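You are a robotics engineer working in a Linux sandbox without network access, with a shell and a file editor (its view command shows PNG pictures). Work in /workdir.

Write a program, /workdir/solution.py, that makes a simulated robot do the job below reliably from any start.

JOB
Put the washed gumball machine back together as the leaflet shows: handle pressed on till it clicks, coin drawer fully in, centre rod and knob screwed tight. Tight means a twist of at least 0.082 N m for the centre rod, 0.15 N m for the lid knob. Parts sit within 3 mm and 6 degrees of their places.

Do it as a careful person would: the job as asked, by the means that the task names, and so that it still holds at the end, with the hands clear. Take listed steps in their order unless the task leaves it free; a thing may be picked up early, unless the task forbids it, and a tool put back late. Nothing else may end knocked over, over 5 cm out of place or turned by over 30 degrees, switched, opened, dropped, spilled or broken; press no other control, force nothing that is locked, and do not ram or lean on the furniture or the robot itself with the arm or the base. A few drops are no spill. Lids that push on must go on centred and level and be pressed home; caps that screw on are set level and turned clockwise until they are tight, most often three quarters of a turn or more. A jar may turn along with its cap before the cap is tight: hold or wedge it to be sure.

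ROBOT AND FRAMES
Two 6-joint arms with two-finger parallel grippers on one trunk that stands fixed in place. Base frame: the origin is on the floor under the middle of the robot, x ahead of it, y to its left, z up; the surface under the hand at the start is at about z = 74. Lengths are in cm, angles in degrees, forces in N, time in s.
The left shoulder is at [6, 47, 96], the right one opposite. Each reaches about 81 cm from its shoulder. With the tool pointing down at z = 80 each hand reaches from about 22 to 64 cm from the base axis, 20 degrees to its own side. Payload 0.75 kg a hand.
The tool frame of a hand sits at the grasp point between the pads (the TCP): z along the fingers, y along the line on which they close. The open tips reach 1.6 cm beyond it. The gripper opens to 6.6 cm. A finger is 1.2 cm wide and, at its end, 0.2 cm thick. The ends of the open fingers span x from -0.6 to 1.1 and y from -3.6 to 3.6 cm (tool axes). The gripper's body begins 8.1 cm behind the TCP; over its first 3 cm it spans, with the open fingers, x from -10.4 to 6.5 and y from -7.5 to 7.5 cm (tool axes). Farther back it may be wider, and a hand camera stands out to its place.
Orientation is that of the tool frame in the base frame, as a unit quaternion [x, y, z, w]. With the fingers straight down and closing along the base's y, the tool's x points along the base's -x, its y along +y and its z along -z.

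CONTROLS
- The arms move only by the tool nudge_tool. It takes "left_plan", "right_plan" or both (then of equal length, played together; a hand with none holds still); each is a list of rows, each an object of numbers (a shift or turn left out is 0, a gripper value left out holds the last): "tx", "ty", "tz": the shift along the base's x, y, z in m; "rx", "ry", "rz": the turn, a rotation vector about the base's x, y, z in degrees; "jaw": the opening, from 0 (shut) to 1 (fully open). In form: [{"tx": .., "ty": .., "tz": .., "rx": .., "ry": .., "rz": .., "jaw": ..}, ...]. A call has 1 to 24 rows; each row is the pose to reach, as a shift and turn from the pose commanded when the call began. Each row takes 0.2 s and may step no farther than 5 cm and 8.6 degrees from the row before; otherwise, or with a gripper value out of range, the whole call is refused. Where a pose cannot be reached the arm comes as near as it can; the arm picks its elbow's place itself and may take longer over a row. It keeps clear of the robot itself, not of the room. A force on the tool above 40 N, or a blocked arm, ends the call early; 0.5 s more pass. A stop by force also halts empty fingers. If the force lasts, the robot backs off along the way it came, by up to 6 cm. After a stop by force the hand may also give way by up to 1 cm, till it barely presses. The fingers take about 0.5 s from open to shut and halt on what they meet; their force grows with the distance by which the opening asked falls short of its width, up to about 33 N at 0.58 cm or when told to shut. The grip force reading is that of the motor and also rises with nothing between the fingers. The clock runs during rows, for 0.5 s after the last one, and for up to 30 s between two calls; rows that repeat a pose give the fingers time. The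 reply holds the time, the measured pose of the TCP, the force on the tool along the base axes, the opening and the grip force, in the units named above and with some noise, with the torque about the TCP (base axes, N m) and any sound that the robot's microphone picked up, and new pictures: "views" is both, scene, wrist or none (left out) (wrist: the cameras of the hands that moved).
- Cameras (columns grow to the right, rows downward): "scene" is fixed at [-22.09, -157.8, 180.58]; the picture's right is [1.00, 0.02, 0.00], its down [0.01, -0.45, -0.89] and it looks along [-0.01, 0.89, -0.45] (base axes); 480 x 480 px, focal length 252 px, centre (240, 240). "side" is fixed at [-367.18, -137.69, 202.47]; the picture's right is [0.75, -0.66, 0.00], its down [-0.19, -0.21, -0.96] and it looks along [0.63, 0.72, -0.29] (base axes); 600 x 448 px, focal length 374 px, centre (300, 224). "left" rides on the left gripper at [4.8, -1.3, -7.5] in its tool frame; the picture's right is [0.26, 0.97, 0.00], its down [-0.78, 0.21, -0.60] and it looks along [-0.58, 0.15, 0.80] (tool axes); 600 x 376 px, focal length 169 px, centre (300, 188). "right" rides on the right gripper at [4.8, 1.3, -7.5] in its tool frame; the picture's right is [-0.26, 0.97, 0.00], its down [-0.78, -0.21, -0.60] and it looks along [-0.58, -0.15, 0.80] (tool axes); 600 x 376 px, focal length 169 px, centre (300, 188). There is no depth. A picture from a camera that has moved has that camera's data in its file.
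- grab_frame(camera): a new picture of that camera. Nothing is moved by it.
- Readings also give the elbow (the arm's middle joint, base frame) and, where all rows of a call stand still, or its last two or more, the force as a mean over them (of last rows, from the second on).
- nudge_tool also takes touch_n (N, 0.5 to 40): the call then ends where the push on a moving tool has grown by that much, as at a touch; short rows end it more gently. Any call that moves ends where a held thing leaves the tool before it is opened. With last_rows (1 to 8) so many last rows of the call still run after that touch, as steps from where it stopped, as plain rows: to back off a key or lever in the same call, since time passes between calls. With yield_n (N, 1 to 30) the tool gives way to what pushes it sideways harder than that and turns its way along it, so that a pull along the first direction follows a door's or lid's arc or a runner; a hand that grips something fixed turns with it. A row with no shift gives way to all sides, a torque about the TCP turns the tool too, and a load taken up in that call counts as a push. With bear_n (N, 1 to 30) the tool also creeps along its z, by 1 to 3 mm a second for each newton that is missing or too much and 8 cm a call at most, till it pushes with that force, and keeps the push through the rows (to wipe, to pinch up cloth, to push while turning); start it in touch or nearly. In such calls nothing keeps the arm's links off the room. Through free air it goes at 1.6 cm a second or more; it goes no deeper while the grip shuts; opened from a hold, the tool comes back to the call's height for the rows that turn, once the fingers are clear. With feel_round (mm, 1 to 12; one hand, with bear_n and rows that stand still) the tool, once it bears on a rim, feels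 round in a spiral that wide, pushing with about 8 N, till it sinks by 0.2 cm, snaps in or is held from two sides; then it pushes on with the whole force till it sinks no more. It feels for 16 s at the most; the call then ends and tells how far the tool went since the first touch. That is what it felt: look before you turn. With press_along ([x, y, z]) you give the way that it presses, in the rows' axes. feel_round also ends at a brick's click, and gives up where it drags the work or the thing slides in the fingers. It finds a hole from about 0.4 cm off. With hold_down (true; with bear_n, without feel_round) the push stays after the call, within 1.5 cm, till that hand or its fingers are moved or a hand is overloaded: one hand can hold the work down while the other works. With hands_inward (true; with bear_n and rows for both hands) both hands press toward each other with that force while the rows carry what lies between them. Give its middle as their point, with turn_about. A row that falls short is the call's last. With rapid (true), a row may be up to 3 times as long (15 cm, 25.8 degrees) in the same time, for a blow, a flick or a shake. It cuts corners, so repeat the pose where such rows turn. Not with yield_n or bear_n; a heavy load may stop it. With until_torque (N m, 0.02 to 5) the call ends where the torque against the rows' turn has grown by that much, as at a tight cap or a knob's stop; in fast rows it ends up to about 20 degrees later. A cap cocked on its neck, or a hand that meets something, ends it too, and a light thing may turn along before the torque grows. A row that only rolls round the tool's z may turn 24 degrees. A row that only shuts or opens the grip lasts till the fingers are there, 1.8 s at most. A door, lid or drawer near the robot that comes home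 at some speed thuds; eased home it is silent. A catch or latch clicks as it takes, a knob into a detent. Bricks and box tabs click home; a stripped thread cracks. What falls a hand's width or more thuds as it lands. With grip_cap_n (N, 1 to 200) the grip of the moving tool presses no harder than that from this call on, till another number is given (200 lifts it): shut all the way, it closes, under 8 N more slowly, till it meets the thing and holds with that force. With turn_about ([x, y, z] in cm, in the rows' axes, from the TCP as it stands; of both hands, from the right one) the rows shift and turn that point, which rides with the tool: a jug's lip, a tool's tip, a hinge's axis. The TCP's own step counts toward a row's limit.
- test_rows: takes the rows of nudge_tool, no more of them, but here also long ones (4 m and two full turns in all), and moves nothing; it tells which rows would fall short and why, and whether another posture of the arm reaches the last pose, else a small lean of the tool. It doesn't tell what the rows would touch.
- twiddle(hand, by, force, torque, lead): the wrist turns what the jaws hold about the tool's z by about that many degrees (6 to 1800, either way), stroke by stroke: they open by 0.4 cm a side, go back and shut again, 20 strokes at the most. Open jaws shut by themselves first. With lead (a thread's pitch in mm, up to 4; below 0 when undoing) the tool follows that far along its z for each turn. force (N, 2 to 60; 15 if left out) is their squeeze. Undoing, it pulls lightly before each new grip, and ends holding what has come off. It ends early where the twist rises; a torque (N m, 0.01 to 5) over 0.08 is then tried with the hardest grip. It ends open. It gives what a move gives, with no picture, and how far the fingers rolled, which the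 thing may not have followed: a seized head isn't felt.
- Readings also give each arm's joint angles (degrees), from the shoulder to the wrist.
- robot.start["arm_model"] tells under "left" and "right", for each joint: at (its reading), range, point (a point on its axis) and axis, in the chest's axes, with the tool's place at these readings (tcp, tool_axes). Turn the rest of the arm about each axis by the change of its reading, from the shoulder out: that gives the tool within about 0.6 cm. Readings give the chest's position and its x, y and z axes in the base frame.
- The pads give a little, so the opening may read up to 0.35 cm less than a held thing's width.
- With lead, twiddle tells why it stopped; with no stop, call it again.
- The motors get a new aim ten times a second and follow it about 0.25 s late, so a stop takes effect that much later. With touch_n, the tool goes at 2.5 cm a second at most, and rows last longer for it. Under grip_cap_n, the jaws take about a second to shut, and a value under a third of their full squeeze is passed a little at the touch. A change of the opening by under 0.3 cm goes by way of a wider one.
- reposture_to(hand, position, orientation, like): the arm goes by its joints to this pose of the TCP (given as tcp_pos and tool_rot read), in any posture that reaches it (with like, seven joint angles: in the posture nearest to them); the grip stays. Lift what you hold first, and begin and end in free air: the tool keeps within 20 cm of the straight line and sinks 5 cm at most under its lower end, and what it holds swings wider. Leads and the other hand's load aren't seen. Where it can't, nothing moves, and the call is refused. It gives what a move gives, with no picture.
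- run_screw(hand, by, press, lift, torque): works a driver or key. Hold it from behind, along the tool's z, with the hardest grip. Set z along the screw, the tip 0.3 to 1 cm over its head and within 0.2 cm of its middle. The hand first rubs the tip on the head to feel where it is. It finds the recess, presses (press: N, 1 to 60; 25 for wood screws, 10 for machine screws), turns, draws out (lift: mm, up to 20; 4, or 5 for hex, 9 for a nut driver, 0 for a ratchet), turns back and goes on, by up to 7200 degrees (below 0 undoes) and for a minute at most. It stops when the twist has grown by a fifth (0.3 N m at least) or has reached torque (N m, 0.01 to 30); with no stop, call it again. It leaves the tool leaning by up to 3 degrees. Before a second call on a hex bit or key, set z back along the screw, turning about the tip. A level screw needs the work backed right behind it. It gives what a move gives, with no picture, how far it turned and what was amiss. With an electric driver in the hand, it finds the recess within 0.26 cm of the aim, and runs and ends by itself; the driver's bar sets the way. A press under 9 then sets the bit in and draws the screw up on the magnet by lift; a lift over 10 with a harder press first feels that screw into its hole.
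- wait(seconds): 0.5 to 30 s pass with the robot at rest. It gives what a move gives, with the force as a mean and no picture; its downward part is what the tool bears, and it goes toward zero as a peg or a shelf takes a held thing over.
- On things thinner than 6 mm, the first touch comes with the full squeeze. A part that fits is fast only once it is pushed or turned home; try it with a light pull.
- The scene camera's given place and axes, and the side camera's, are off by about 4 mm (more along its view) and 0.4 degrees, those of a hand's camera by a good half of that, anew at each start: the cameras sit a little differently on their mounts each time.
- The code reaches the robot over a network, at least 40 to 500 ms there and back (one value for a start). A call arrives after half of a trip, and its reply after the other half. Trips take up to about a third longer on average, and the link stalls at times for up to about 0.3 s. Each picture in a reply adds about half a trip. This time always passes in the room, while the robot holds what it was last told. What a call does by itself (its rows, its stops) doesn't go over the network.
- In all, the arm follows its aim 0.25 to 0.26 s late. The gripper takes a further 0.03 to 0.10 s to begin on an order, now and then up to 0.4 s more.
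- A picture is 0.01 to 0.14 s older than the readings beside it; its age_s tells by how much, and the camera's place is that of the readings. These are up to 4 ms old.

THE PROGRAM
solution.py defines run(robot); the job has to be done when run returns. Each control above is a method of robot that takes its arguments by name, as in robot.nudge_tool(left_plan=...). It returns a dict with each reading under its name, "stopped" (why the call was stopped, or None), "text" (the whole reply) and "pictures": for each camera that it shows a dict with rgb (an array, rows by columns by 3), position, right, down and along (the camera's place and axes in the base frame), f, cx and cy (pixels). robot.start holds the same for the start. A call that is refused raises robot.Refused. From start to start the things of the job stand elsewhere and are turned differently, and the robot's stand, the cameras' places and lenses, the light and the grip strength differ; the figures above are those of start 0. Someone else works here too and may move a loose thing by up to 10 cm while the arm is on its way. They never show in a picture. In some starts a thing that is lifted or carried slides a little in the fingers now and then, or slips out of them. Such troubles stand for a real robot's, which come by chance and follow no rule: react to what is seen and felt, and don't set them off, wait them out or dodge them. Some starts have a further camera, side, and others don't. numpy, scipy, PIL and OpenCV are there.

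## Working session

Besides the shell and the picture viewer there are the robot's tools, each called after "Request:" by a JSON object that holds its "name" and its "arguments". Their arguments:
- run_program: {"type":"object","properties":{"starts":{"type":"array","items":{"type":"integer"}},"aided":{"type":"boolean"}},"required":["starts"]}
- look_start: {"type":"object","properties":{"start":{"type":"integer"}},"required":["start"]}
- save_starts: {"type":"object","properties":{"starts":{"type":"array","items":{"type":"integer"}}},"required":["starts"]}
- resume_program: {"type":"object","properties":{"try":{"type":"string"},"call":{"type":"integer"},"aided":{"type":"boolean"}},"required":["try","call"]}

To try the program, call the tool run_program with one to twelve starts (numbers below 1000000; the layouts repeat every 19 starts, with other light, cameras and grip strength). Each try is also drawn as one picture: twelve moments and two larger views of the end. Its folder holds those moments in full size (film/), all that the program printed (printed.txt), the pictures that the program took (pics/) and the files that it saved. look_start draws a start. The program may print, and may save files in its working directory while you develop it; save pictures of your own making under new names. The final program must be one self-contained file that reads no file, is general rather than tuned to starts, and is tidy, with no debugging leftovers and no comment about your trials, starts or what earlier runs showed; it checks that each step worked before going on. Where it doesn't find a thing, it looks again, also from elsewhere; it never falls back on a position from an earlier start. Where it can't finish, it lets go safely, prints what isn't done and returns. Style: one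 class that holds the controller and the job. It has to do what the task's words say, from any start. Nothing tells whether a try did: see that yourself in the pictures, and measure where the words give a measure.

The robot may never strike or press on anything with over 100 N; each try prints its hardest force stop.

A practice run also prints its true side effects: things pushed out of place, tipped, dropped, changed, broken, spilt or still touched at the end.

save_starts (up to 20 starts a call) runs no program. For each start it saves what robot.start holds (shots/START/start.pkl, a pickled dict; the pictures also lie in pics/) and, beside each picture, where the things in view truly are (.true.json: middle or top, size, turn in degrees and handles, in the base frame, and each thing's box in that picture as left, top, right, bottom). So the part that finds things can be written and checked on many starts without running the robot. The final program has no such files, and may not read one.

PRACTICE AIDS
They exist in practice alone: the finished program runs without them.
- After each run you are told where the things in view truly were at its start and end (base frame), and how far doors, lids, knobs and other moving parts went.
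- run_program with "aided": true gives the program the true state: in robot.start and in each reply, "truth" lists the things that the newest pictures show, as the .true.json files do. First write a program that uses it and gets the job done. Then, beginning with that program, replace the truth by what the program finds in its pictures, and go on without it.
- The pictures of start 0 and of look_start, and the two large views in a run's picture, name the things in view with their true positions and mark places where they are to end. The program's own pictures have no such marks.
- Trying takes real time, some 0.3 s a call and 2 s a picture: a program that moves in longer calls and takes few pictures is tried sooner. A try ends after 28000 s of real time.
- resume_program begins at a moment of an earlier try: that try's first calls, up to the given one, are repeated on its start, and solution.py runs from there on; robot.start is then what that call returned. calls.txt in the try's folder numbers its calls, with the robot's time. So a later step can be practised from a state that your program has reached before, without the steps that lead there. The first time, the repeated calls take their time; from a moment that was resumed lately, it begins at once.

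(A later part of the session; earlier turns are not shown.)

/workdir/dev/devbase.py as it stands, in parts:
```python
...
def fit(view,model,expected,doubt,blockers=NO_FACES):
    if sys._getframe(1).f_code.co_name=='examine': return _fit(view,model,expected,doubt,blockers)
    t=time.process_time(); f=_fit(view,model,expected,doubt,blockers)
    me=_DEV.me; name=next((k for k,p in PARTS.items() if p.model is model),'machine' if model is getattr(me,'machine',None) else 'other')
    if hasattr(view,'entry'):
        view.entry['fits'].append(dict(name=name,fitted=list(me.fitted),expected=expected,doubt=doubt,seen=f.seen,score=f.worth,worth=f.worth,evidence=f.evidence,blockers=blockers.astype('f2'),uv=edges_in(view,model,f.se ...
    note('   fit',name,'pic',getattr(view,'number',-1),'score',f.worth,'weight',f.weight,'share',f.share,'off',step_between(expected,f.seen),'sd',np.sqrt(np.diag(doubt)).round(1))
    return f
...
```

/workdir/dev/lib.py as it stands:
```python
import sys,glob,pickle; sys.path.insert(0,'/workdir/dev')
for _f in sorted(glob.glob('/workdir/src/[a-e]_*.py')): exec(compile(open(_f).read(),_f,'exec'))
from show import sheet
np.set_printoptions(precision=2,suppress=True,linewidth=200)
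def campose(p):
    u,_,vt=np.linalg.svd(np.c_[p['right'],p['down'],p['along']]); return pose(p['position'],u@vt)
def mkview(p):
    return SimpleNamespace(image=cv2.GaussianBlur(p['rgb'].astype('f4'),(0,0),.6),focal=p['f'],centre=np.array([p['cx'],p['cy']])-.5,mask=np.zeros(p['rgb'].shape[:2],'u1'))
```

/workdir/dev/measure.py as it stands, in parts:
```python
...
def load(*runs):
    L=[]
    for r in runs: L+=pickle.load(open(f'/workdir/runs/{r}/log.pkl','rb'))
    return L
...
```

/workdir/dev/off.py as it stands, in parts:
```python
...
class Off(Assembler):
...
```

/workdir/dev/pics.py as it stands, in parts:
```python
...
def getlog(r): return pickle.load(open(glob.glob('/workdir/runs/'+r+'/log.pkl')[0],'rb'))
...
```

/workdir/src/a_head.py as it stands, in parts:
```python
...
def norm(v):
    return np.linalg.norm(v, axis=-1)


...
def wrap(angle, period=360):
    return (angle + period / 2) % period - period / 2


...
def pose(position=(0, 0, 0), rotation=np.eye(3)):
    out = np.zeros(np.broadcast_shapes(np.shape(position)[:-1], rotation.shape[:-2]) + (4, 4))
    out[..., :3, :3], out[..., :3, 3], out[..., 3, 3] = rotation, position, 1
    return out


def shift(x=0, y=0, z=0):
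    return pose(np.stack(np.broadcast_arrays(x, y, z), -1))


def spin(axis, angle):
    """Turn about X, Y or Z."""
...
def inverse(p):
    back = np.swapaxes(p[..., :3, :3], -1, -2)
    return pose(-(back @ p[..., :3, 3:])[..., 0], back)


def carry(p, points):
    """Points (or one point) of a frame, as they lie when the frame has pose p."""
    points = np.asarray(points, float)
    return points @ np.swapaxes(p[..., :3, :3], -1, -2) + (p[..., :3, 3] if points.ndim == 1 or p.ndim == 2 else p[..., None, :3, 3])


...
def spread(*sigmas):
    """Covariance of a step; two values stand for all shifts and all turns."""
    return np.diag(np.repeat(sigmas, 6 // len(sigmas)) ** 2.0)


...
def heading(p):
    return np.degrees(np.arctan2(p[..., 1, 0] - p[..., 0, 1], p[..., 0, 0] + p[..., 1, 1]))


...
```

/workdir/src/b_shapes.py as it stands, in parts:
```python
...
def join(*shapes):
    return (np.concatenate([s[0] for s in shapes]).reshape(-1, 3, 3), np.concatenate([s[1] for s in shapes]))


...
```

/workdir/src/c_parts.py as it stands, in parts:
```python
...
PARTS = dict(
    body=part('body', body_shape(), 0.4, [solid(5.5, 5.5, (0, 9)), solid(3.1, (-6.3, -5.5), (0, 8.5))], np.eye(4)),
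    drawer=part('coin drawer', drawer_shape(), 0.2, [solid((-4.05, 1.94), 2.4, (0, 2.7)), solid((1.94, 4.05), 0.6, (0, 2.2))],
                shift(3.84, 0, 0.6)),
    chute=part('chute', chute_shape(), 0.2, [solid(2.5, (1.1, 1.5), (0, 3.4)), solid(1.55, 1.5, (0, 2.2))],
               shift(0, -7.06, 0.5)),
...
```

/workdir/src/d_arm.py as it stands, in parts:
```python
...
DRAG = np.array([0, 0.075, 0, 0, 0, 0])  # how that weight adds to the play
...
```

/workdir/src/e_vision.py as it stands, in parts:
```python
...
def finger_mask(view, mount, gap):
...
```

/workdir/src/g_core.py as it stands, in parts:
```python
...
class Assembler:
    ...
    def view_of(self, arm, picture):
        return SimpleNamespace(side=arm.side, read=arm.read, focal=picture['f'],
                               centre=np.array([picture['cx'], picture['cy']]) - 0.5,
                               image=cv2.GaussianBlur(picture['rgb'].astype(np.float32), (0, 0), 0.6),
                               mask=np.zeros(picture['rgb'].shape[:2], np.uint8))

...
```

```bash
cd /workdir; for s in 1 2 5 7 8 9 10; do echo == $s; grep EXP runs/029_start$s/notes.txt | sed 's/.*EXP //' | awk '/^ladder/{print ""; print; next}{printf "%s; ",$0}'; echo; done | grep -v '^$'; cat /tmp/o1.txt | awk 'NF>2'; wc -l /tmp/o1.txt
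```

```text
== 1
grip 25.20 gap 2.52 body 32.00; 
ladder 1 0.10 r0.6 m-0.15 y-1(32) | 0.13 r0.8 m-0.10 y-2(32) | 0.16 r2.4 m-0.05 y-4(32) | 0.19 r2.0 m-0.04 y-6(32) | 0.22ran r19.5 m0.10 y-7(31)
slow -12(31) m 0.27 gap 2.52; mid -16(31) m 0.20 gap 2.50; fast -18(30) m 0.25 gap 2.48; press -32(28) m 0.39 gap 2.45; midtip -33(28) gap 2.49; 
ladder 1 0.13 r0.7 m-0.04 y-33(28) | 0.16 r1.0 m-0.18 y-33(28) | 0.19 r7.4 m-0.14 y-33(28) | 0.22 r2.8 m-0.07 y-34(28) | 0.26ran r19.2 m0.16 y-34(27)
twiddle -50(26); 
ladder -1 0.07 r0.7 m0.08 y-50(27) | 0.10 r0.7 m0.06 y-50(27) | 0.13 r1.7 m0.24 y-50(27) | 0.16 r9.0 m0.02 y-50(27) | 0.19 r1.1 m0.11 y-50(27) | 0.22ran r18.8 m-0.26 y-48(27)
== 2
grip 28.10 gap 2.48 body -127.00; 
ladder 1 0.10 r0.9 m-0.17 y-1(-127) | 0.13 r1.3 m-0.07 y-2(-127) | 0.16 r6.1 m-0.14 y-8(-127) | 0.19 r6.1 m-0.23 y-14(-127) | 0.22 r8.7 m-0.14 y-20(-127) | 0.26ran r19.4 m0.18 y-23(-127)
slow -24(-127) m 0.27 gap 2.48; mid -27(-127) m 0.30 gap 2.51; fast -32(-127) m 0.22 gap 2.49; press -33(-127) m 0.33 gap 2.53; midtip -34(-127) gap 2.52; 
ladder 1 0.13 r1.8 m-0.14 y-34(-127) | 0.16 r0.8 m-0.11 y-34(-127) | 0.19 r1.4 m-0.12 y-34(-127) | 0.22 r4.8 m-0.19 y-34(-127) | 0.26 r7.9 m-0.12 y-35(-127) | 0.30 r6.1 m-0.12 y-35(-128)
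twiddle -36(-128); 
ladder -1 0.07 r0.8 m0.15 y-35(-128) | 0.10 r1.3 m0.23 y-35(-128) | 0.13 r1.2 m0.07 y-35(-128) | 0.16 r2.3 m0.04 y-35(-128) | 0.19 r1.6 m-0.00 y-35(-128) | 0.22 r1.2 m0.11 y-35(-128) | 0.26ran r19.1 m-0.30 y-33(-128)
== 5
grip 25.40 gap 2.52 body 20.00; 
ladder 1 0.10 r0.8 m-0.03 y-1(20) | 0.13 r0.7 m-0.03 y-1(20) | 0.16ran r19.3 m0.20 y-2(20)
slow -17(20) m 0.26 gap 2.47; mid -17(20) m 0.30 gap 2.53; fast -20(20) m 0.16 gap 2.51; press -22(19) m 0.29 gap 2.41; midtip -22(18) gap 2.54; 
ladder 1 0.13 r4.1 m-0.01 y-22(18) | 0.16 r4.6 m-0.15 y-22(18) | 0.19 r1.4 m-0.24 y-22(18) | 0.22ran r19.3 m0.20 y-23(17)
twiddle -24(15); 
ladder -1 0.07 r0.7 m0.15 y-24(15) | 0.10 r0.8 m0.27 y-24(15) | 0.13 r1.1 m0.19 y-24(15) | 0.16 r1.2 m0.26 y-24(15) | 0.19 r13.1 m0.06 y-23(15) | 0.22ran r19.7 m-0.05 y-23(16)
== 7
grip 32.70 gap 2.49 body -103.00; 
ladder 1 0.10 r0.8 m-0.16 y-1(-103) | 0.13 r1.1 m-0.13 y-2(-103) | 0.16 r1.2 m-0.21 y-3(-103) | 0.19ran r18.9 m0.33 y-17(-103)
slow -30(-106) m 0.47 gap 2.22; mid -31(-106) m 0.48 gap 2.38; fast -33(-107) m 0.28 gap 2.50; press -33(-107) m 0.17 gap 2.40; midtip -34(-107) gap 2.49; 
ladder 1 0.13 r0.7 m-0.15 y-34(-107) | 0.16 r0.7 m-0.12 y-34(-107) | 0.19 r0.7 m-0.14 y-34(-107) | 0.22ran r19.4 m0.22 y-35(-107)
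twiddle -36(-107); 
ladder -1 0.07 r0.7 m0.11 y-36(-107) | 0.10 r0.7 m0.16 y-36(-107) | 0.13 r0.8 m0.11 y-36(-107) | 0.16 r0.7 m0.08 y-36(-107) | 0.19 r1.0 m0.19 y-35(-107) | 0.22 r2.3 m0.09 y-35(-107) | 0.26ran r18.7 m-0.12 y-33(-106)
== 8
grip 32.10 gap 2.52 body -117.00; 
ladder 1 0.10 r0.7 m-0.15 y0(-117) | 0.13 r0.7 m-0.12 y-1(-117) | 0.16 r1.0 m-0.22 y-3(-117) | 0.19 r2.1 m-0.03 y-5(-117) | 0.22 r7.4 m-0.21 y-12(-117) | 0.26ran r19.3 m0.11 y-16(-118)
slow -18(-118) m 0.34 gap 2.50; mid -21(-118) m 0.26 gap 2.49; fast -34(-118) m 0.27 gap 2.48; press -38(-118) m 0.42 gap 2.44; midtip -39(-118) gap 2.51; 
ladder 1 0.13 r0.9 m-0.12 y-39(-118) | 0.16 r4.9 m-0.20 y-39(-118) | 0.19 r3.9 m-0.12 y-40(-118) | 0.22 r7.6 m-0.04 y-40(-119) | 0.26 r5.0 m-0.07 y-41(-119) | 0.30ran r18.8 m0.31 y-41(-121)
twiddle -42(-121); 
ladder -1 0.07 r0.7 m0.08 y-41(-122) | 0.10 r0.6 m0.11 y-41(-122) | 0.13 r0.8 m0.12 y-41(-122) | 0.16 r1.0 m0.12 y-41(-122) | 0.19 r0.8 m0.00 y-41(-122) | 0.22 r4.7 m0.15 y-40(-122) | 0.26ran r18.9 m-0.19 y-39(-122)
== 9
grip 22.00 gap 2.53 body -108.00; 
ladder 1 0.10 r6.0 m0.02 y0(-108) | 0.13 r3.3 m-0.03 y0(-108) | 0.16 r4.8 m-0.13 y-2(-108) | 0.19ran r19.3 m0.19 y-4(-108)
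slow -5(-108) m 0.23 gap 2.50; mid -9(-110) m 0.22 gap 2.49; fast -15(-110) m 0.18 gap 2.53; press -16(-110) m 0.41 gap 2.41; midtip -17(-110) gap 2.55; 
ladder 1 0.13 r18.3 m-0.05 y-18(-110) | 0.16 r0.7 m-0.25 y-18(-110) | 0.19ran r19.3 m0.20 y-19(-111)
twiddle -19(-111); 
ladder -1 0.07 r1.2 m0.20 y-19(-111) | 0.10 r1.0 m0.21 y-19(-111) | 0.13 r11.9 m0.19 y-19(-111) | 0.16 r1.9 m0.15 y-19(-111) | 0.19 r16.1 m0.02 y-18(-111) | 0.22ran r19.6 m-0.16 y-17(-110)
== 10
grip 33.20 gap 2.51 body 57.00; 
ladder 1 0.10 r1.0 m-0.24 y0(57) | 0.13 r1.3 m-0.04 y-2(57) | 0.16 r8.6 m-0.03 y-10(57) | 0.19 r1.8 m-0.02 y-12(57) | 0.22 r6.2 m-0.27 y-17(57) | 0.26 r14.8 m-0.06 y-27(57) | 0.30ran r19.1 m0.30 y-30(57)
slow -32(57) m 0.39 gap 2.50; mid -36(57) m 0.27 gap 2.50; fast -44(57) m 0.26 gap 2.51; press -45(57) m 0.43 gap 2.47; midtip -46(57) gap 2.47; 
ladder 1 0.13 r1.2 m-0.17 y-46(57) | 0.16 r1.3 m-0.15 y-46(57) | 0.19 r5.0 m-0.14 y-46(57) | 0.22 r3.5 m-0.15 y-46(57) | 0.26 r9.7 m-0.11 y-47(57) | 0.30ran r18.7 m0.28 y-49(57)
twiddle -49(56); 
ladder -1 0.07 r0.5 m0.11 y-49(56) | 0.10 r0.4 m0.04 y-48(56) | 0.13 r0.7 m0.10 y-48(56) | 0.16 r0.8 m0.14 y-48(56) | 0.19 r0.8 m0.06 y-48(56) | 0.22 r1.1 m0.11 y-48(56) | 0.26 r3.9 m0.04 y-48(56)
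026 20 knob:0.59,0.84/0.44,0.69
026 22 knob:0.56,0.81/0.43,0.68
026 23 !!body?:0.34,0.38/0.19,0.34 | !!baffle:0.74,0.99 | !!knob:0.45,0.70/0.31,0.48 | !!handle:0.53,0.78/0.52,0.68
026 24 handle:0.70,0.95/0.56,0.81
027 29 globe?:0.43,0.68
027 30 body:0.76,0.82/0.77,0.82 | globe?:0.40,0.54
027 33 body:0.79,0.89/0.78,0.88
027 34 knob?:0.44,0.69
027 36 handle:0.50,0.75/0.49,0.68
027 37 globe?:0.41,0.56
028 0 rod?:0.36,0.61
028 1 handle:0.67,0.92/0.60,0.80
028 4 !!body?:0.17,0.32/0.29,0.31 | drawer?:0.45,0.70/0.34,0.37
23 /tmp/o1.txt
```

```bash
cd /workdir && grep -c crack runs/029*/notes.txt | tr '\n' ' '; for s in 0 1 2 3 5 7 8 9 10; do echo -n "$s: "; awk '/INSTALL/{n=$5;t=substr($1,2);c=0} /offset enter|offset attempts/{c++} /DONE/{printf "%s %ds/%d  ",n,substr($1,2)-t,c} /TROUBLE/{printf "[%s!%ds/%d] ",n,substr($1,2)-t,c}' runs/029_start$s/notes.txt; echo; done; grep -vE '   fit ' runs/029_start0/notes.txt | cut -c1-170 | sed -n '1,48p'
```

```text
runs/029_start0/notes.txt:0 runs/029_start1/notes.txt:0 runs/029_start10/notes.txt:0 runs/029_start11/notes.txt:0 runs/029_start2/notes.txt:0 runs/029_start3/notes.txt:0 runs/029_start5/notes.txt:0 runs/029_start7/notes.txt:0 runs/029_start8/notes.txt:0 runs/029_start9/notes.txt:0 0: [drawer!751s/32] [drawer!4s/0] [drawer!129s/0] [drawer!108s/0] [drawer!122s/0] [drawer!129s/0] [drawer!115s/0] [drawer!115s/0] 
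1: drawer 77s/1  chute 118s/2  plate 63s/1  handle 82s/0  wheel 65s/2  baffle 46s/1  rod 298s/1  ring 95s/3  globe 70s/1  lid 77s/2  knob 440s/0  
2: drawer 128s/1  chute 107s/1  plate 126s/2  handle 91s/0  wheel 74s/2  baffle 70s/1  rod 275s/1  ring 97s/2  globe 68s/1  lid 78s/3  knob 501s/0  
3: drawer 180s/4  chute 126s/1  plate 76s/1  [handle!18s/0] [handle!23s/0] [handle!28s/0] [handle!23s/0] [handle!29s/0] [handle!21s/0] [handle!21s/0] [handle!26s/0] 
5: [drawer!427s/32] [drawer!424s/32] drawer 196s/14  chute 145s/1  plate 117s/1  handle 85s/0  wheel 69s/4  [baffle!283s/32] baffle 35s/1  rod 274s/1  ring 86s/2  globe 61s/1  lid 69s/2  knob 411s/0  
7: drawer 383s/23  chute 84s/1  plate 77s/2  handle 103s/0  wheel 90s/3  baffle 64s/1  rod 304s/1  ring 89s/2  globe 78s/2  lid 96s/4  [knob!17s/0] knob 454s/0  
8: drawer 115s/2  chute 117s/1  plate 64s/1  handle 120s/0  wheel 63s/2  baffle 63s/2  rod 288s/1  ring 100s/4  globe 71s/1  lid 64s/2  knob 466s/0  
9: drawer 97s/1  chute 70s/1  plate 66s/1  [handle!130s/0] [handle!145s/0] handle 124s/0  wheel 71s/2  baffle 53s/1  rod 257s/1  ring 87s/3  globe 69s/1  lid 51s/2  knob 403s/0  
10: drawer 115s/1  chute 109s/1  plate 72s/1  handle 118s/0  wheel 72s/3  baffle 55s/1  rod 261s/1  ring 86s/2  globe 65s/1  lid 72s/3  knob 502s/0  
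[62 c29 p12]   identify body True [  -0.86   -0.7    -0.12   -0.     -0.   -176.56]
[62 c29 p12]   identify rod False [-0.24 -0.04 -0.3   0.    0.   63.94]
[62 c29 p12] FIND rod
[102 c32 p13]   found [ 47.28 -26.83  74.59] -10.54
[102 c32 p13]    truth rod [47.3, -26.9, 81.9] yaw -68.00 tilt 0 [74.9, 88.9]
[151 c48 p19] DRAG right [ 33.5 -10.5] 67.17 0.38
[151 c48 p19]   take body right lean 10.00 cost 0.38
[171 c55 p21]     gap 0.69 of 0.70
[198 c68 p26]   now [ 33.99 -10.55] 64.19
[198 c68 p26]    truth body [33.4, -10.5, 78.5] yaw -116.00 tilt 0 [74.0, 83.0]
[198 c68 p26] INSTALL drawer
[198 c68 p26] MOVE globe 4.03 [53.45 44.9 ]
[198 c68 p26]   take globe left lean 10.00 cost 4.03
[228 c81 p28]     gap 0.31 of 0.30
[247 c91 p31]    truth globe [53.8, 44.7, 79.0] yaw 57.00 tilt 0 [74.0, 84.0]
[247 c91 p31] MOVE drawer 6.20 [34.49  3.25]
[247 c91 p31]   take drawer right lean 0.00 cost 6.20
[273 c102 p33]     gap 3.87 of 3.96
[297 c113 p36]    truth drawer [34.3, 3.2, 75.3] yaw 45.00 tilt 0 [74.0, 76.7]
[297 c113 p36]   take drawer left lean 30.00 cost 2.30
[315 c121 p38]     gap 1.06 of 1.12
[318 c123 p39]   fetched drawer hold [ 0.09  0.02 -1.1  -0.1  -0.46 -0.14]
[355 c144 p42]      offset enter [5.97 0.2  0.36] [-0.1 -5.2  1.3] [ 1. -8. -3.]
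[355 c144 p42]     stir
[361 c146 p43]      offset enter [ 6.1  -0.02  0.35] [-0.  -7.1  2. ] [ 2. -4. -2.]
[396 c166 p44]      offset enter [6.04 0.01 0.31] [-0.2 -5.3  2. ] [  1. -13.  -1.]
[396 c166 p44]     stir
[401 c168 p45]      offset enter [6.02 0.1  0.53] [-0.  -5.3  2. ] [ 8. 12. -2.]
[437 c189 p46]      offset enter [6.03 0.26 0.25] [-0.2 -5.9  1.5] [ 4. -1. -1.]
[437 c189 p46]     stir
[443 c191 p47]      offset enter [5.98 0.01 0.46] [-0.1 -5.   2.4] [ 3. -5. -2.]
[476 c209 p48]      offset enter [6.15 0.32 0.32] [-0.2 -9.7  1.4] [10. 14.  0.]
[476 c209 p48]     stir
[482 c211 p49]      offset enter [ 6.39 -0.06  0.26] [  0.1 -14.7   2.3] [ 4.  1. -3.]
[516 c230 p50]      offset enter [ 6.09 -0.15  0.4 ] [-0.5 -5.1  2.1] [  4. -13.  -2.]
[516 c230 p50]     stir
[521 c232 p51]      offset enter [ 6.07 -0.17  0.58] [-0.5 -5.2  2.3] [  4. -10.  -3.]
[552 c250 p52]      offset enter [6.1  0.01 0.21] [-0.5 -6.   2.3] [ 5. -2. -2.]
[552 c250 p52]     stir
[558 c252 p53]      offset enter [ 6.25 -0.09  0.24] [ -0.3 -11.2   2.1] [  2. -15.  -3.]
[591 c271 p54]      offset enter [ 6.06 -0.08  0.62] [-0.5 -5.   2.2] [ 5. -7. -2.]
[591 c271 p54]     stir
[596 c273 p55]      offset enter [ 6.01 -0.03  0.57] [-0.1 -3.5  2.4] [ 7.  3. -2.]
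[629 c291 p56]      offset enter [ 6.05 -0.16  0.23] [-0.4 -5.   2.5] [  4. -12.  -3.]
[629 c291 p56]     stir
[635 c293 p57]      offset enter [ 6.25 -0.21  0.21] [ -0.2 -10.4   2.8] [ 5. -6. -3.]
[667 c311 p58]      offset enter [6.04 0.05 0.55] [-0.5 -5.2  2.5] [  5. -11.  -3.]
[667 c311 p58]     stir
```

```bash
cd /workdir && cat /tmp/ent.py; grep -E 'identify' runs/029_start*/notes.txt | sed 's/runs.029_//;s/.notes.txt//' | cut -c1-110; grep -vE '   fit |stir' runs/029_start5/notes.txt | sed -n '/INSTALL drawer/,/TROUBLE/p' | cut -c1-120 | head -24
```

```text
exec(open('/workdir/dev/pics.py').read().split("if __name__")[0])
import re
NAMES={}
def tp(t,n): return pose((t['centre'][0],t['centre'][1],t['foot_top_z'][0]))@spin(Z,t['yaw'])@shift(0,.4*(n=='body'))
name=sys.argv[1]
for r in sys.argv[2:]:
    L=getlog(r)['log']; cur=None; print(r)
    for l in open(glob.glob('/workdir/runs/'+r)[0]+'/notes.txt'):
        if 'INSTALL' in l: cur=l.split()[-1]
        if cur==name and ('offset enter' in l or 'offset push' in l):
            p=int(re.search(r' p(\d+)\]',l).group(1))-1; t=L[p]['truth']
            s=re.sub(r'\s+',' ',l.split('offset')[1]).strip()
            if name in t and 'body' in t:
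                d,b=t[name],t['body']; print(' ',p,s,'| true',carry(inverse(tp(b,'body')),d['centre']).round(2),'yaw',wrap(d['yaw']-b['yaw']),'tilt',d['tilt'],'z',np.round(np.array(d['foot_top_z'])-74,1))
start0:[62 c29 p12]   identify body True [  -0.86   -0.7    -0.12   -0.     -0.   -176.56]
start0:[62 c29 p12]   identify rod False [-0.24 -0.04 -0.3   0.    0.   63.94]
start0:[1388 c709 p139]   identify body False [-0.26 -0.02 -0.34  0.    0.    0.51]
start10:[90 c33 p12]   identify drawer True [-0.97 -2.37 -0.05  0.    0.   -1.72]
start11:[132 c41 p14]   identify body False [-0.14  0.2  -0.49  0.    0.    0.3 ]
start3:[82 c32 p12]   identify knob False [  0.93  -0.1   -0.3    0.     0.   131.71]
start8:[70 c30 p12]   identify globe False
[190 c64 p23] INSTALL drawer
[190 c64 p23]   take drawer right lean 30.00 cost 1.31
[202 c71 p25]     gap 1.08 of 1.12
[205 c73 p26]   fetched drawer hold [ 0.03 -0.03  0.07 -0.6  -0.46  0.68]
[227 c86 p29]      offset enter [5.81 0.22 0.51] [-0.6 -5.1  1.6] [ 8. -5. -0.]
[233 c88 p30]      offset enter [5.76 0.08 0.44] [-0.2 -4.7  0.2] [ 6. -6. -1.]
[254 c100 p31]      offset enter [5.84 0.26 0.44] [-0.3 -5.1  2.3] [ 8.  1. -1.]
[259 c102 p32]      offset enter [5.79 0.14 0.4 ] [-0.2 -4.9  1. ] [ 9. -8. -1.]
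[282 c115 p33]      offset enter [5.85 0.26 0.35] [-0.1 -4.9  2. ] [7. 1. 2.]
[286 c117 p34]      offset enter [5.79 0.15 0.45] [-0.3 -4.9  1.1] [ 6. -6. -1.]
[310 c130 p35]      offset enter [5.81 0.25 0.5 ] [-0.1 -4.9  1.8] [5. 5. 1.]
[314 c132 p36]      offset enter [5.78 0.14 0.39] [-0.4 -4.9  0.9] [ 5. -2. -2.]
[328 c139 p37]      offset enter [5.81 0.21 0.41] [-0.2 -5.2  2.1] [ 7. -5. -0.]
[333 c141 p38]      offset enter [5.8  0.19 0.37] [-0.4 -5.   1.6] [ 7. -5. -2.]
[356 c154 p39]      offset enter [5.82 0.27 0.37] [ 0.  -4.9  2. ] [5. 5. 0.]
[361 c156 p40]      offset enter [5.8  0.21 0.38] [-0.4 -5.1  1.6] [ 7. -5. -1.]
[383 c168 p41]      offset enter [5.8  0.25 0.52] [-0.3 -5.1  2.3] [ 6. -2.  1.]
[388 c170 p42]      offset enter [5.78 0.19 0.39] [-0.2 -5.1  1.7] [ 4.  0. -1.]
[401 c177 p43]      offset enter [5.85 0.21 0.15] [-0.2 -5.   1.9] [ 6.  2. -1.]
[406 c179 p44]      offset enter [5.8  0.17 0.29] [-0.2 -5.1  1.5] [ 6. -2. -1.]
[429 c192 p45]      offset enter [5.89 0.31 0.3 ] [-0.1 -6.   2.7] [ 4.  6. -1.]
[434 c194 p46]      offset enter [5.76 0.09 0.42] [-0.3 -4.7  0.7] [ 6. -8. -2.]
[451 c203 p47]      offset enter [5.8  0.09 0.36] [-0.5 -5.1  1.2] [  6. -10.  -3.]
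[456 c205 p48]      offset enter [5.8  0.13 0.43] [-0.1 -5.1  1.2] [ 5. -5. -0.]
```

```bash
cd /workdir && cat > dev/ent.py <<'E'
exec(open('/workdir/dev/pics.py').read().split("if __name__")[0])
import re
def tp(t,n): return pose((t['centre'][0],t['centre'][1],t['foot_top_z'][0]))@spin(Z,t['yaw'])@shift(0,.4*(n=='body'))
name=sys.argv[1]; last=int(sys.argv[2])
for r in sys.argv[3:]:
    r=r.replace('s','_start'); L=getlog(r)['log']; cur=None; print(r); out=[]
    for l in open(glob.glob('/workdir/runs/'+r)[0]+'/notes.txt'):
        if 'INSTALL' in l: cur=l.split()[-1]
        if cur==name and ('offset enter' in l or 'offset push' in l):
            p=int(re.search(r' p(\d+)\]',l).group(1))-1; t=L[p]['truth']
            s=re.sub(r'\s+',' ',l.split('offset')[1]).strip()
            if name in t and 'body' in t:
                d,b=t[name],t['body']; out.append(' '.join(map(str,(' ',p,s,'| true',carry(inverse(tp(b,'body')),d['centre']).round(2),'yaw',wrap(d['yaw']-b['yaw']),'tilt',d['tilt'],'z',np.round(np.array(d['foot_top_z'])-74,1),'b',b['yaw'],b['tilt']))))
    print('\n'.join(out[-last:] if last>0 else out[:-last]))
E
python dev/ent.py drawer -5 029s5 029s7; python dev/ent.py drawer 8 029s5 029s7; python dev/ent.py drawer -3 029s1 029s2 029s8 029s9 029s10 029s3
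```

```text
029_start5
  28 enter [5.81 0.22 0.51] [-0.6 -5.1 1.6] [ 8. -5. -0.] | true [9.4 0.2 2.2] yaw 2.0 tilt 7 z [0.3 4. ] b -90.0 0
  29 enter [5.76 0.08 0.44] [-0.2 -4.7 0.2] [ 6. -6. -1.] | true [9.41 0.14 2.1 ] yaw 0.0 tilt 6 z [0.3 3.9] b -89.0 0
  30 enter [5.84 0.26 0.44] [-0.3 -5.1 2.3] [ 8. 1. -1.] | true [9.51 0.33 2.1 ] yaw 3.0 tilt 6 z [0.3 3.9] b -89.0 0
  31 enter [5.79 0.14 0.4 ] [-0.2 -4.9 1. ] [ 9. -8. -1.] | true [9.42 0.07 2.1 ] yaw 1.0 tilt 6 z [0.3 3.9] b -88.0 0
  32 enter [5.85 0.26 0.35] [-0.1 -4.9 2. ] [7. 1. 2.] | true [9.43 0.27 2.  ] yaw 3.0 tilt 6 z [0.3 3.8] b -88.0 0
029_start7
  47 enter [5.85 0.39 0.43] [-0.1 -5.5 2.5] [6. 0. 1.] | true [9.49 0.18 2.2 ] yaw 3.0 tilt 7 z [0.4 4. ] b -85.0 0
  48 enter [5.74 0.31 0.5 ] [-0.1 -4.8 2.1] [ 4. 2. -1.] | true [9.39 0.18 2.3 ] yaw 2.0 tilt 6 z [0.5 4.1] b -85.0 0
  49 enter [5.74 0.31 0.54] [-0. -5.2 2.1] [ 9. -11. 1.] | true [9.4  0.02 2.3 ] yaw 1.0 tilt 7 z [0.4 4.1] b -84.0 0
  50 enter [5.74 0.35 0.53] [ 0.1 -4.9 2.1] [ 2. 3. -1.] | true [9.41 0.12 2.3 ] yaw 1.0 tilt 7 z [0.5 4.1] b -84.0 0
  51 enter [5.97 0.62 0.48] [ 0.1 -5.1 0.5] [ 7. 0. -2.] | true [9.65 0.5  2.3 ] yaw 0.0 tilt 7 z [0.4 4.1] b -84.0 0
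029_start5
  116 enter [5.85 0.23 0.39] [-0.3 -5. 2.2] [ 6. 7. -2.] | true [9.53 0.23 2.1 ] yaw 2.0 tilt 6 z [0.3 3.9] b -71.0 0
  117 enter [5.79 0.12 0.38] [ 0.1 -5.1 1.4] [ 5. -0. -2.] | true [9.49 0.14 2.1 ] yaw 2.0 tilt 6 z [0.3 3.9] b -71.0 0
  118 enter [5.88 0.35 0.33] [-0.2 -5.2 2.9] [5. 6. 0.] | true [9.56 0.33 2.  ] yaw 4.0 tilt 6 z [0.2 3.8] b -71.0 0
  119 enter [5.81 0.19 0.4 ] [-0.1 -4.9 1.9] [ 5. -1. -1.] | true [9.4  0.17 2.1 ] yaw 2.0 tilt 7 z [0.2 3.9] b -71.0 0
  120 enter [5.34 0.27 0.61] [ 0.2 -7.2 2.8] [ 1. 3. -1.] | true [8.99 0.21 2.5 ] yaw 3.0 tilt 7 z [0.6 4.3] b -71.0 0
  121 enter [5.18 0.23 0.52] [-0.2 -4.6 2.1] [-0. -9. -1.] | true [8.86 0.15 2.3 ] yaw 2.0 tilt 5 z [0.6 4. ] b -71.0 0
  121 push_home [5.18 0.23 0.52] [-0.2 -4.6 2.1] [-0. -9. -1.] | true [8.86 0.15 2.3 ] yaw 2.0 tilt 5 z [0.6 4. ] b -71.0 0
  125 push_home [0.04 0.07 0.08] [ 0.1 0. -0.4] [ 3. -1. 1.] | true [3.86 0.07 1.9 ] yaw 0.0 tilt 0 z [0.6 3.3] b -71.0 0
029_start7
  64 enter [5.71 0.29 0.42] [-0.2 -4.8 2.1] [ 4. 1. -1.] | true [9.5  0.12 2.1 ] yaw 1.0 tilt 8 z [0.2 4.1] b -81.0 0
  65 enter [5.72 0.08 0.39] [-0.2 -5.2 1.2] [ 3. 3. -4.] | true [9.48 0.02 2.1 ] yaw 1.0 tilt 9 z [0.2 4. ] b -81.0 0
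  66 enter [5.71 0.23 0.47] [-0.5 -4.8 1.9] [ 4. 1. -3.] | true [9.42 0.23 2.2 ] yaw 2.0 tilt 8 z [0.3 4.1] b -81.0 0
  67 enter [ 5.89 0.29 -0.15] [-0.8 -5.6 2. ] [ 7. -9. -3.] | true [9.51 0.22 1.7 ] yaw 2.0 tilt 5 z [0.  3.5] b -81.0 0
  68 enter [5.8 0.04 0.11] [-0.5 -5.1 0.4] [ 6. -5. -1.] | true [ 9.51 -0.05  2.  ] yaw 0.0 tilt 5 z [0.3 3.7] b -80.0 0
  69 enter [5.28 0.32 0.62] [ 0.2 -7.7 3. ] [ 2. -5. -0.] | true [8.93 0.16 2.5 ] yaw 3.0 tilt 7 z [0.6 4.4] b -80.0 0
  69 push_home [5.28 0.32 0.62] [ 0.2 -7.7 3. ] [ 2. -5. -0.] | true [8.93 0.16 2.5 ] yaw 3.0 tilt 7 z [0.6 4.4] b -80.0 0
  73 push_home [ 0.04 0.05 -0.06] [-0. -0.2 -0.2] [ 4. -3. 1.] | true [3.83 0.04 1.9 ] yaw 0.0 tilt 0 z [0.6 3.3] b -80.0 0
029_start1
  28 enter [5.01 0.36 0.58] [ 0.3 -4.7 2.7] [-3. 0. -0.] | true [8.68 0.21 2.4 ] yaw 3.0 tilt 5 z [0.6 4.1] b -96.0 0
  28 push_home [5.01 0.36 0.58] [ 0.3 -4.7 2.7] [-3. 0. -0.] | true [8.68 0.21 2.4 ] yaw 3.0 tilt 5 z [0.6 4.1] b -96.0 0
  32 push_home [0. 0.08 0.04] [-0.1 0. 0. ] [ 18. -13. 2.] | true [3.88 0.01 2.  ] yaw 0.0 tilt 0 z [0.6 3.3] b -96.0 0
029_start2
  34 enter [5.18 0.22 0.53] [-0.5 -6.2 3. ] [-5. 2. -3.] | true [8.8  0.38 2.4 ] yaw 4.0 tilt 6 z [0.6 4.2] b -117.0 0
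  34 push_home [5.18 0.22 0.53] [-0.5 -6.2 3. ] [-5. 2. -3.] | true [8.8  0.38 2.4 ] yaw 4.0 tilt 6 z [0.6 4.2] b -117.0 0
  38 push_home [ 0.01 -0.02 -0. ] [-0.4 -0. 0.1] [6. 0. 4.] | true [3.89 0.12 2.  ] yaw 0.0 tilt 0 z [0.6 3.3] b -117.0 0
029_start8
  33 enter [5.83 0.26 0.45] [-0.6 -5.5 1.8] [ 7. -5. -2.] | true [9.48 0.2  2.2 ] yaw 2.0 tilt 6 z [0.4 4. ] b -93.0 0
  34 enter [5.17 0.14 0.65] [ 0.2 -4.3 1.8] [ 2. -3. -3.] | true [8.89 0.01 2.4 ] yaw 1.0 tilt 6 z [0.6 4.2] b -92.0 0
  34 push_home [5.17 0.14 0.65] [ 0.2 -4.3 1.8] [ 2. -3. -3.] | true [8.89 0.01 2.4 ] yaw 1.0 tilt 6 z [0.6 4.2] b -92.0 0
029_start9
  35 enter [5.05 0.23 0.42] [-0.6 -4.6 1.9] [ 1. 8. -3.] | true [8.77 0.04 2.3 ] yaw 2.0 tilt 4 z [0.6 3.9] b -85.0 0
  35 push_home [5.05 0.23 0.42] [-0.6 -4.6 1.9] [ 1. 8. -3.] | true [8.77 0.04 2.3 ] yaw 2.0 tilt 4 z [0.6 3.9] b -85.0 0
  39 push_home [0.03 0.09 0.08] [-0.1 1.3 -0.3] [4. 2. 2.] | true [3.95 0.06 2.  ] yaw 0.0 tilt 1 z [0.6 3.4] b -85.0 0
029_start10
  34 enter [5.23 0.26 0.61] [ 0.4 -6.5 3.6] [ -2. -12. -3.] | true [8.84 0.17 2.4 ] yaw 3.0 tilt 6 z [0.6 4.2] b 58.0 0
  34 push_home [5.23 0.26 0.61] [ 0.4 -6.5 3.6] [ -2. -12. -3.] | true [8.84 0.17 2.4 ] yaw 3.0 tilt 6 z [0.6 4.2] b 58.0 0
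  38 push_home [ 0. -0.07 0.03] [0.3 0.2 0.5] [ 3. 3. -1.] | true [ 3.92 -0.07  1.9 ] yaw 0.0 tilt 0 z [0.6 3.3] b 58.0 0
029_start3
  52 enter [5.33 0.21 0.62] [ 0.5 -6.7 3. ] [ 1. -5. -3.] | true [8.98 0.25 2.5 ] yaw 4.0 tilt 7 z [0.6 4.3] b 49.0 0
  53 enter [5.36 0.18 0.72] [ 0. -8. 2.7] [ 1. -3. -1.] | true [8.98 0.25 2.5 ] yaw 3.0 tilt 8 z [0.6 4.4] b 49.0 0
  54 enter [5.32 0.24 0.63] [ 0.2 -5.6 3. ] [-0. 7. -4.] | true [8.91 0.32 2.4 ] yaw 3.0 tilt 6 z [0.6 4.2] b 49.0 0
```

```bash
cd /workdir && python dev/ent.py baffle -7 029s5; grep -vE '   fit |stir|offset' runs/029_start5/notes.txt | sed -n '/INSTALL wheel/,/DONE baffle/p' | cut -c1-150;  sed -n '/INSTALL handle/,$p' runs/029_start3/notes.txt | grep -v 'fit machine' | cut -c1-150 | head -32
```

```text
029_start5
  197 enter [0.23 0.04 0.84] [ 0.6 -0.1 0.3] [-1. -1. 1.] | true [0.24 0.05 9.7 ] yaw -174.0 tilt 1 z [ 8.9 10.6] b 17.0 0
  198 enter [0.1 0.07 0.86] [ 0.3 -0.3 0.2] [-8. -6. -0.] | true [0.15 0.08 9.7 ] yaw -174.0 tilt 0 z [ 9.  10.5] b 17.0 0
  199 enter [0.12 0.11 0.86] [ 0.2 -0.5 0.1] [-7. -6. 1.] | true [0.15 0.08 9.7 ] yaw -174.0 tilt 0 z [ 9.  10.5] b 17.0 0
  200 enter [0.21 0.11 0.84] [ 0.1 -0.6 0. ] [-1. -1. 2.] | true [0.27 0.14 9.7 ] yaw -173.0 tilt 0 z [ 9.  10.5] b 17.0 0
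  201 enter [ 0.25 -0.01 0.84] [ 0.3 -0.5 -0. ] [0. 0. 1.] | true [0.34 0.02 9.7 ] yaw -173.0 tilt 0 z [ 9.  10.5] b 17.0 0
  202 enter [0.09 0.16 0.86] [ 0.2 -0.5 0.1] [-4. -2. 2.] | true [0.18 0.17 9.7 ] yaw -173.0 tilt 0 z [ 9.  10.5] b 17.0 0
  203 enter [0.24 0.14 0.85] [ 0.2 -0.6 0.1] [-6. -6. -1.] | true [0.27 0.14 9.7 ] yaw -172.0 tilt 0 z [ 9.  10.5] b 17.0 0
[1679 c836 p180] INSTALL wheel
[1679 c836 p180]   take wheel left lean 20.00 cost 2.06
[1697 c844 p182]     gap 2.67 of 2.78
[1700 c846 p183]   fetched wheel hold [-0.03  0.03  0.01  0.03  0.37 -0.58]
[1748 c874 p192]   inspected wheel [ 0.02  0.02  0.03 -0.24  0.16  4.61]
[1748 c874 p192]       TRUE wheel in body [0.15 0.08 7.2 ] yaw 5.00 tilt 0 body [36.9, -6.8, 78.5] 17.00 0
[1748 c874 p192] DONE wheel
[1748 c874 p192] INSTALL baffle
[1748 c874 p192]   take baffle right lean 20.00 cost 1.69
[1774 c886 p194]     gap 2.18 of 2.26
[1776 c888 p195]   fetched baffle hold [ 0.04 -0.01 -0.06 -0.28  0.24 -0.08]
[2031 c1032 p229] TROUBLE the baffle plate does not go in attempts < enter < bring_in < install < install
[2052 c1043 p231] INSTALL baffle
[2052 c1043 p231]   take baffle right lean 20.00 cost 1.97
[2061 c1049 p233]     gap 2.10 of 2.26
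[2064 c1051 p234]   fetched baffle hold [ 0.04 -0.   -0.02 -0.09  0.46 -0.1 ]
[2087 c1065 p239]   inspected baffle [ 0.07  0.05  0.01  0.33 -0.05 -0.09]
[2087 c1065 p239]       TRUE baffle in body [0.15 0.08 8.9 ] yaw -180.00 tilt 0 body [36.9, -6.8, 78.5] 17.00 0
[2087 c1065 p239] DONE baffle
[773 c326 p94] INSTALL handle
[773 c326 p94] MOVE handle 4.71 [49.67 -3.12]
[773 c326 p94]   take handle right lean 10.00 cost 4.71
[791 c330 p95]    fit handle pic 94 score 0.25 weight 31.87 share 0.68 off [-0.04  0.36 -0.05  0.33  0.02  1.89] sd [0.1 0.1 0.1 0.2 0.2 1.1]
[791 c330 p95]   gaps [2.85, 3.34]
[791 c330 p95] TROUBLE the handle is not where it was lose < lose < sight < take < take
[797 c333 p95] FIND handle
[800 c335 p96]    fit handle pic 95 score 0.55 weight 13.88 share 0.28 off [-0.06 -0.01 -0.25 -0.16 -0.6   0.15] sd [0.1 0.1 0.1 1.5 1.5 1.5]
[800 c335 p96]    fit handle pic 95 score 0.42 weight 27.81 share 0.79 off [-0.15 -0.06  0.18  0.15  1.36  0.76] sd [0.1 0.1 0.1 1.5 1.5 1.5]
[800 c335 p96]    fit handle pic 95 score 0.40 weight 31.69 share 0.91 off [-0.13 -0.08 -0.18 -0.31 -0.63  0.79] sd [0.1 0.1 0.1 1.5 1.5 1.5]
[800 c335 p96]    fit handle pic 95 score 0.43 weight 27.79 share 0.79 off [-0.15 -0.07 -0.11  0.15  1.31  0.82] sd [0.1 0.1 0.1 1.5 1.5 1.5]
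[800 c335 p96]   inspected handle [-0.06 -0.01 -0.25 -0.16 -0.6   0.15]
[800 c335 p96]       TRUE handle in body [-10.28   6.62   1.2 ] yaw 158.00 tilt 0 body [31.9, -2.4, 78.5] 148.00 0
[800 c335 p96]   found [34.42  2.34 79.07] 148.11
[800 c335 p96]    truth handle [36.9, -13.8, 75.2] yaw -54.00 tilt 0 [74.0, 76.4]
[800 c335 p96] INSTALL handle
[800 c335 p96]   take handle left lean 45.00 cost 1.33
[814 c339 p97]    fit handle pic 96 score 0.50 weight 36.93 share 0.65 off [ 0.08 -0.    0.19  0.01  1.03  0.03] sd [0.3 0.1 0.3 0.2 4.2 0.2]
[817 c341 p98]    fit handle pic 97 score 0.47 weight 46.05 share 0.71 off [ 0.05 -0.08  0.11 -0.13 -0.27  0.02] sd [0.1 0.1 0.1 0.2 1.5 0.2]
[823 c344 p98]   gaps [6.62, 0.03]
[823 c344 p98] TROUBLE the handle was missed lose < lose < take < take < pick
[828 c347 p98] FIND body
[840 c351 p99]   found [31.29 -2.74 73.7 ] 148.35
[840 c351 p99]    truth body [31.9, -2.4, 78.5] yaw 148.00 tilt 0 [74.0, 83.0]
[840 c351 p99] FIND handle
[850 c353 p100]    fit handle pic 99 score 0.53 weight 27.61 share 0.45 off [ 0.08  0.15 -0.22 -2.61  1.65  0.08] sd [0.1 0.1 0.1 1.5 1.5 1.5]
[850 c353 p100]    fit handle pic 99 score 0.22 weight 36.99 share 0.71 off [ 0.   -0.16 -0.03  0.4   2.79  1.26] sd [0.1 0.1 0.1 1.5 1.5 1.5]
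[850 c353 p100]    fit handle pic 99 score 0.38 weight 44.91 share 0.98 off [-0.05  0.02 -0.07  0.22  0.54  0.57] sd [0.1 0.1 0.1 1.5 1.5 1.5]
[850 c353 p100]    fit handle pic 99 score 0.36 weight 45.04 share 0.91 off [-0.04  0.01  0.22  0.06  1.06  0.71] sd [0.1 0.1 0.1 1.5 1.5 1.5]
[850 c353 p100]   inspected handle [ 0.08  0.15 -0.22 -2.61  1.65  0.08]
[850 c353 p100]       TRUE handle in body [-10.28   6.62   1.2 ] yaw 158.00 tilt 0 body [31.9, -2.4, 78.5] 148.00 0
[850 c353 p100]   found [34.38  2.42 79.24] 150.04
```

```bash
cd /workdir && export OMP_NUM_THREADS=1 && cat dev/moved.py | head -12; python dev/moved.py 029_start3 | head; cat > dev/t_turn.py <<'E'
exec(open('/workdir/dev/off.py').read())
for d in sorted(sum((glob.glob('/workdir/runs/'+a) for a in sys.argv[1:]),[])):
    D=pickle.load(open(d+'/log.pkl','rb')); me=Off(SimpleNamespace(start=pickle.load(open('/workdir/shots/0/start.pkl','rb')))); out=[]; tot=0
    for e in D['log'][12:]:
        f=[f for f in e['fits'] if f['name']=='body' and f['worth']>.35]
        if not f or 'body' not in e['truth']: continue
        f=f[-1]; arm=me.arms[e['side']]
        v=me.view_of(arm,dict(f=e['f'],cx=e['centre'][0]+.5,cy=e['centre'][1]+.5,rgb=cv2.imdecode(e['rgb'],1))); v.mask=finger_mask(v,e['mount'],e['gap'])
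        k=np.round(wrap(e['truth']['body']['yaw']-heading(e['camera']@f['seen']))/90)*90
        F=[fit(v,PARTS['body'].model,f['seen']@spin(Z,k+a),spread(.1,.5),f['blockers'].astype(float)) for a in (0,90,180,270)]
        ev=np.array([x.evidence for x in F]); tot=tot+ev; out.append('%.0f>%.0f'%(ev[0],ev[1:].max()))
        if len(out)==6: break
    print(d[-11:],' '.join(out),tot.round())
E
python dev/t_turn.py '029*' '028*'
```

```text
import sys,glob,pickle,numpy as np
for f in sorted(sum([glob.glob(f'/workdir/runs/{r}*/log.pkl') for r in sys.argv[1:]],[])):
    try: L=pickle.load(open(f,'rb'))['log']
    except Exception: continue
    last={}; held=set()
    for i,e in enumerate(L):
        if e['held']: held.add(e['held'])
        for k,t in e['truth'].items():
            c=np.array(t['centre'])
            if k in last and k not in held and np.linalg.norm(c-last[k][1])>1: print(f.split('/')[-2],k,'pics',last[k][0],i,'by',(c-last[k][1]).round(1),'yaw',t.get('yaw',0)-last[k][2],'camera',(e['camera'][:3,3]-last[k][1]).round(0))
            last[k]=(i,c,t.get('yaw',0))
029_start3 purple tube lolly pics 1 3 by [-6.  -5.8  0. ] yaw -9.0 camera [-12.  24.  27.]
029_start3 folded teal t-shirt pics 11 22 by [0.1 0.8 2.1] yaw 2.0 camera [  9. -38.  12.]
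029_start3 folded teal t-shirt pics 23 40 by [-0.1 -0.8 -2.1] yaw -2.0 camera [  5. -27.  18.]
029_start3 folded teal t-shirt pics 41 42 by [0.1 0.8 2.1] yaw 2.0 camera [  9. -44.  12.]
/028_start0 104>90 108>94 107>72 135>67 154>85 133>91 [742. 435. 492. 262.]
/028_start1 126>100 111>79 126>88 168>81 149>105 112>90 [793. 413. 508. 408.]
/028_start3 171>88 145>125 118>88 115>64 113>80 119>95 [781. 382. 518. 443.]
/028_start4 122>96 108>80 156>72 84>59 46>49 127>92 [643. 306. 449. 294.]
/029_start0 109>90 75>43 112>69 142>97 122>93 121>97 [680. 398. 479. 307.]
/029_start1 152>95 165>101 153>103 177>83 155>104 112>93 [914. 411. 552. 456.]
029_start10 118>98 126>101 119>75 130>101 150>96 116>83 [759. 486. 522. 417.]
029_start11 122>82 141>76 129>92 144>93 136>83 131>112 [803. 400. 520. 386.]
/029_start2 143>96 125>96 149>116 134>113 114>88 165>105 [830. 455. 574. 510.]
/029_start3 147>95 153>126 168>86 114>85 106>72 104>91 [792. 412. 536. 425.]
/029_start5 117>75 134>81 118>73 107>78 140>102 155>111 [771. 464. 506. 387.]
/029_start7 126>99 76>58 81>52 115>67 92>69 113>100 [602. 326. 396. 357.]
/029_start8 166>135 181>98 151>90 139>99 146>102 155>96 [938. 487. 619. 408.]
/029_start9 89>78 87>71 99>68 117>82 159>91 168>100 [720. 394. 426. 343.]
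```

```bash
cd /workdir && export OMP_NUM_THREADS=1 && cat > dev/moved.py <<'E'
# parts that moved or turned between two pictures while not being handled
import sys,glob,pickle,re,numpy as np
P='drawer chute plate handle wheel baffle rod ring globe lid knob rest'.split()
for f in sorted(sum([glob.glob(f'/workdir/runs/{r}*/log.pkl') for r in sys.argv[1:]],[])):
    L=pickle.load(open(f,'rb'))['log']; last={}; N=open(f[:-7]+'notes.txt').read().split('\n')
    acts=[(int(re.search(r' p(\d+)\]',l).group(1)),l.split('] ',1)[1].split()) for l in N if re.search(r'\] +(take|DRAG|DONE|INSTALL) ',l)]
    for i,e in enumerate(L):
        if e['held']: last.pop(e['held'],None); busy=e['held']
        for k,t in e['truth'].items():
            if k not in P or k==e['held'] or any(a[:2]==['DONE',k] and p<=i for p,a in acts) or t['foot_top_z'][0]>75.5: continue
            c=np.array(t['centre'])
            if k in last and (np.linalg.norm(c-last[k][1])>.35 or abs((t['yaw']-last[k][2]+180)%360-180)>3.5):
                print(f.split('/')[-2],k,'pics',last[k][0],i,'by',(c-last[k][1]).round(1),'yaw',t['yaw']-last[k][2],'tilt',t['tilt'],[' '.join(a[:2]) for p,a in acts if p<=i and a[0] in('take','DRAG')][-2:])
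            last[k]=(i,c,t['yaw'])
E
python dev/moved.py 029; grep -E 'INSTALL|MOVE|DRAG|TROUBLE|take |now' runs/029_start9/notes.txt | sed -n '1,/DONE handle/p' | cut -c1-100 | head -36
```

```text
029_start0 plate pics 22 23 by [ 0.  -0.2  0. ] yaw 4.0 tilt 0 ['DRAG right', 'take body']
029_start3 handle pics 34 35 by [-0.2 -0.2  0. ] yaw 15.0 tilt 0 ['DRAG right', 'take body']
029_start7 knob pics 32 33 by [-0.5 -0.4  0. ] yaw 8.0 tilt 0 ['DRAG right', 'take body']
[135 c46 p18] DRAG right [ 43.5 -10.5] -84.27 0.78
[135 c46 p18]   take body right lean -10.00 cost 0.78
[186 c67 p25]   now [ 44.09 -11.32] -85.04
[186 c67 p25] INSTALL drawer
[186 c67 p25] MOVE drawer 2.73 [ 39.29 -34.6 ]
[186 c67 p25]   take drawer right lean 0.00 cost 2.73
[233 c87 p30]   take drawer right lean 40.00 cost 1.43
[283 c119 p41] INSTALL chute
[283 c119 p41]   take chute right lean 25.00 cost 3.39
[353 c157 p53] INSTALL plate
[353 c157 p53]   take plate right lean 40.00 cost 1.21
[419 c191 p63] INSTALL handle
[419 c191 p63] MOVE handle 14.91 [29.36 -0.2 ]
[419 c191 p63]   take handle right lean 0.00 cost 14.91
[452 c207 p68] MOVE handle 14.94 [26.77 -1.04]
[452 c207 p68]   take handle right lean 10.00 cost 14.94
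[483 c228 p73] MOVE handle 15.00 [27.94  0.72]
[483 c228 p73]   take handle left lean 10.00 cost 15.00
[525 c250 p78] MOVE handle 14.86 [29.29  0.69]
[525 c250 p78]   take handle left lean 10.00 cost 14.86
[549 c266 p83] TROUBLE no grasp takes the handle into the machine fetch < fetch < bring_in < install
[554 c269 p83] INSTALL handle
[554 c269 p83] MOVE handle 14.70 [27.91  0.32]
[554 c269 p83]   take handle left lean 10.00 cost 14.70
[580 c286 p88] MOVE handle 14.88 [33.21  0.28]
[580 c286 p88]   take handle left lean 10.00 cost 14.88
[616 c304 p93] MOVE handle 14.99 [32.71  0.48]
[616 c304 p93]   take handle left lean 10.00 cost 14.99
[663 c325 p98] MOVE handle 14.97 [28.27 -0.74]
[663 c325 p98]   take handle left lean 10.00 cost 14.97
[699 c344 p103] TROUBLE no grasp takes the handle into the machine fetch < fetch < bring_in < instal
[722 c352 p105] INSTALL handle
[722 c352 p105] MOVE handle 3.89 [ 41.26 -38.66]
[722 c352 p105]   take handle right lean 0.00 cost 3.89
[762 c373 p110]   take handle right lean 40.00 cost 2.48
[789 c386 p115]   take body left lean 54.00 cost 8.03
```

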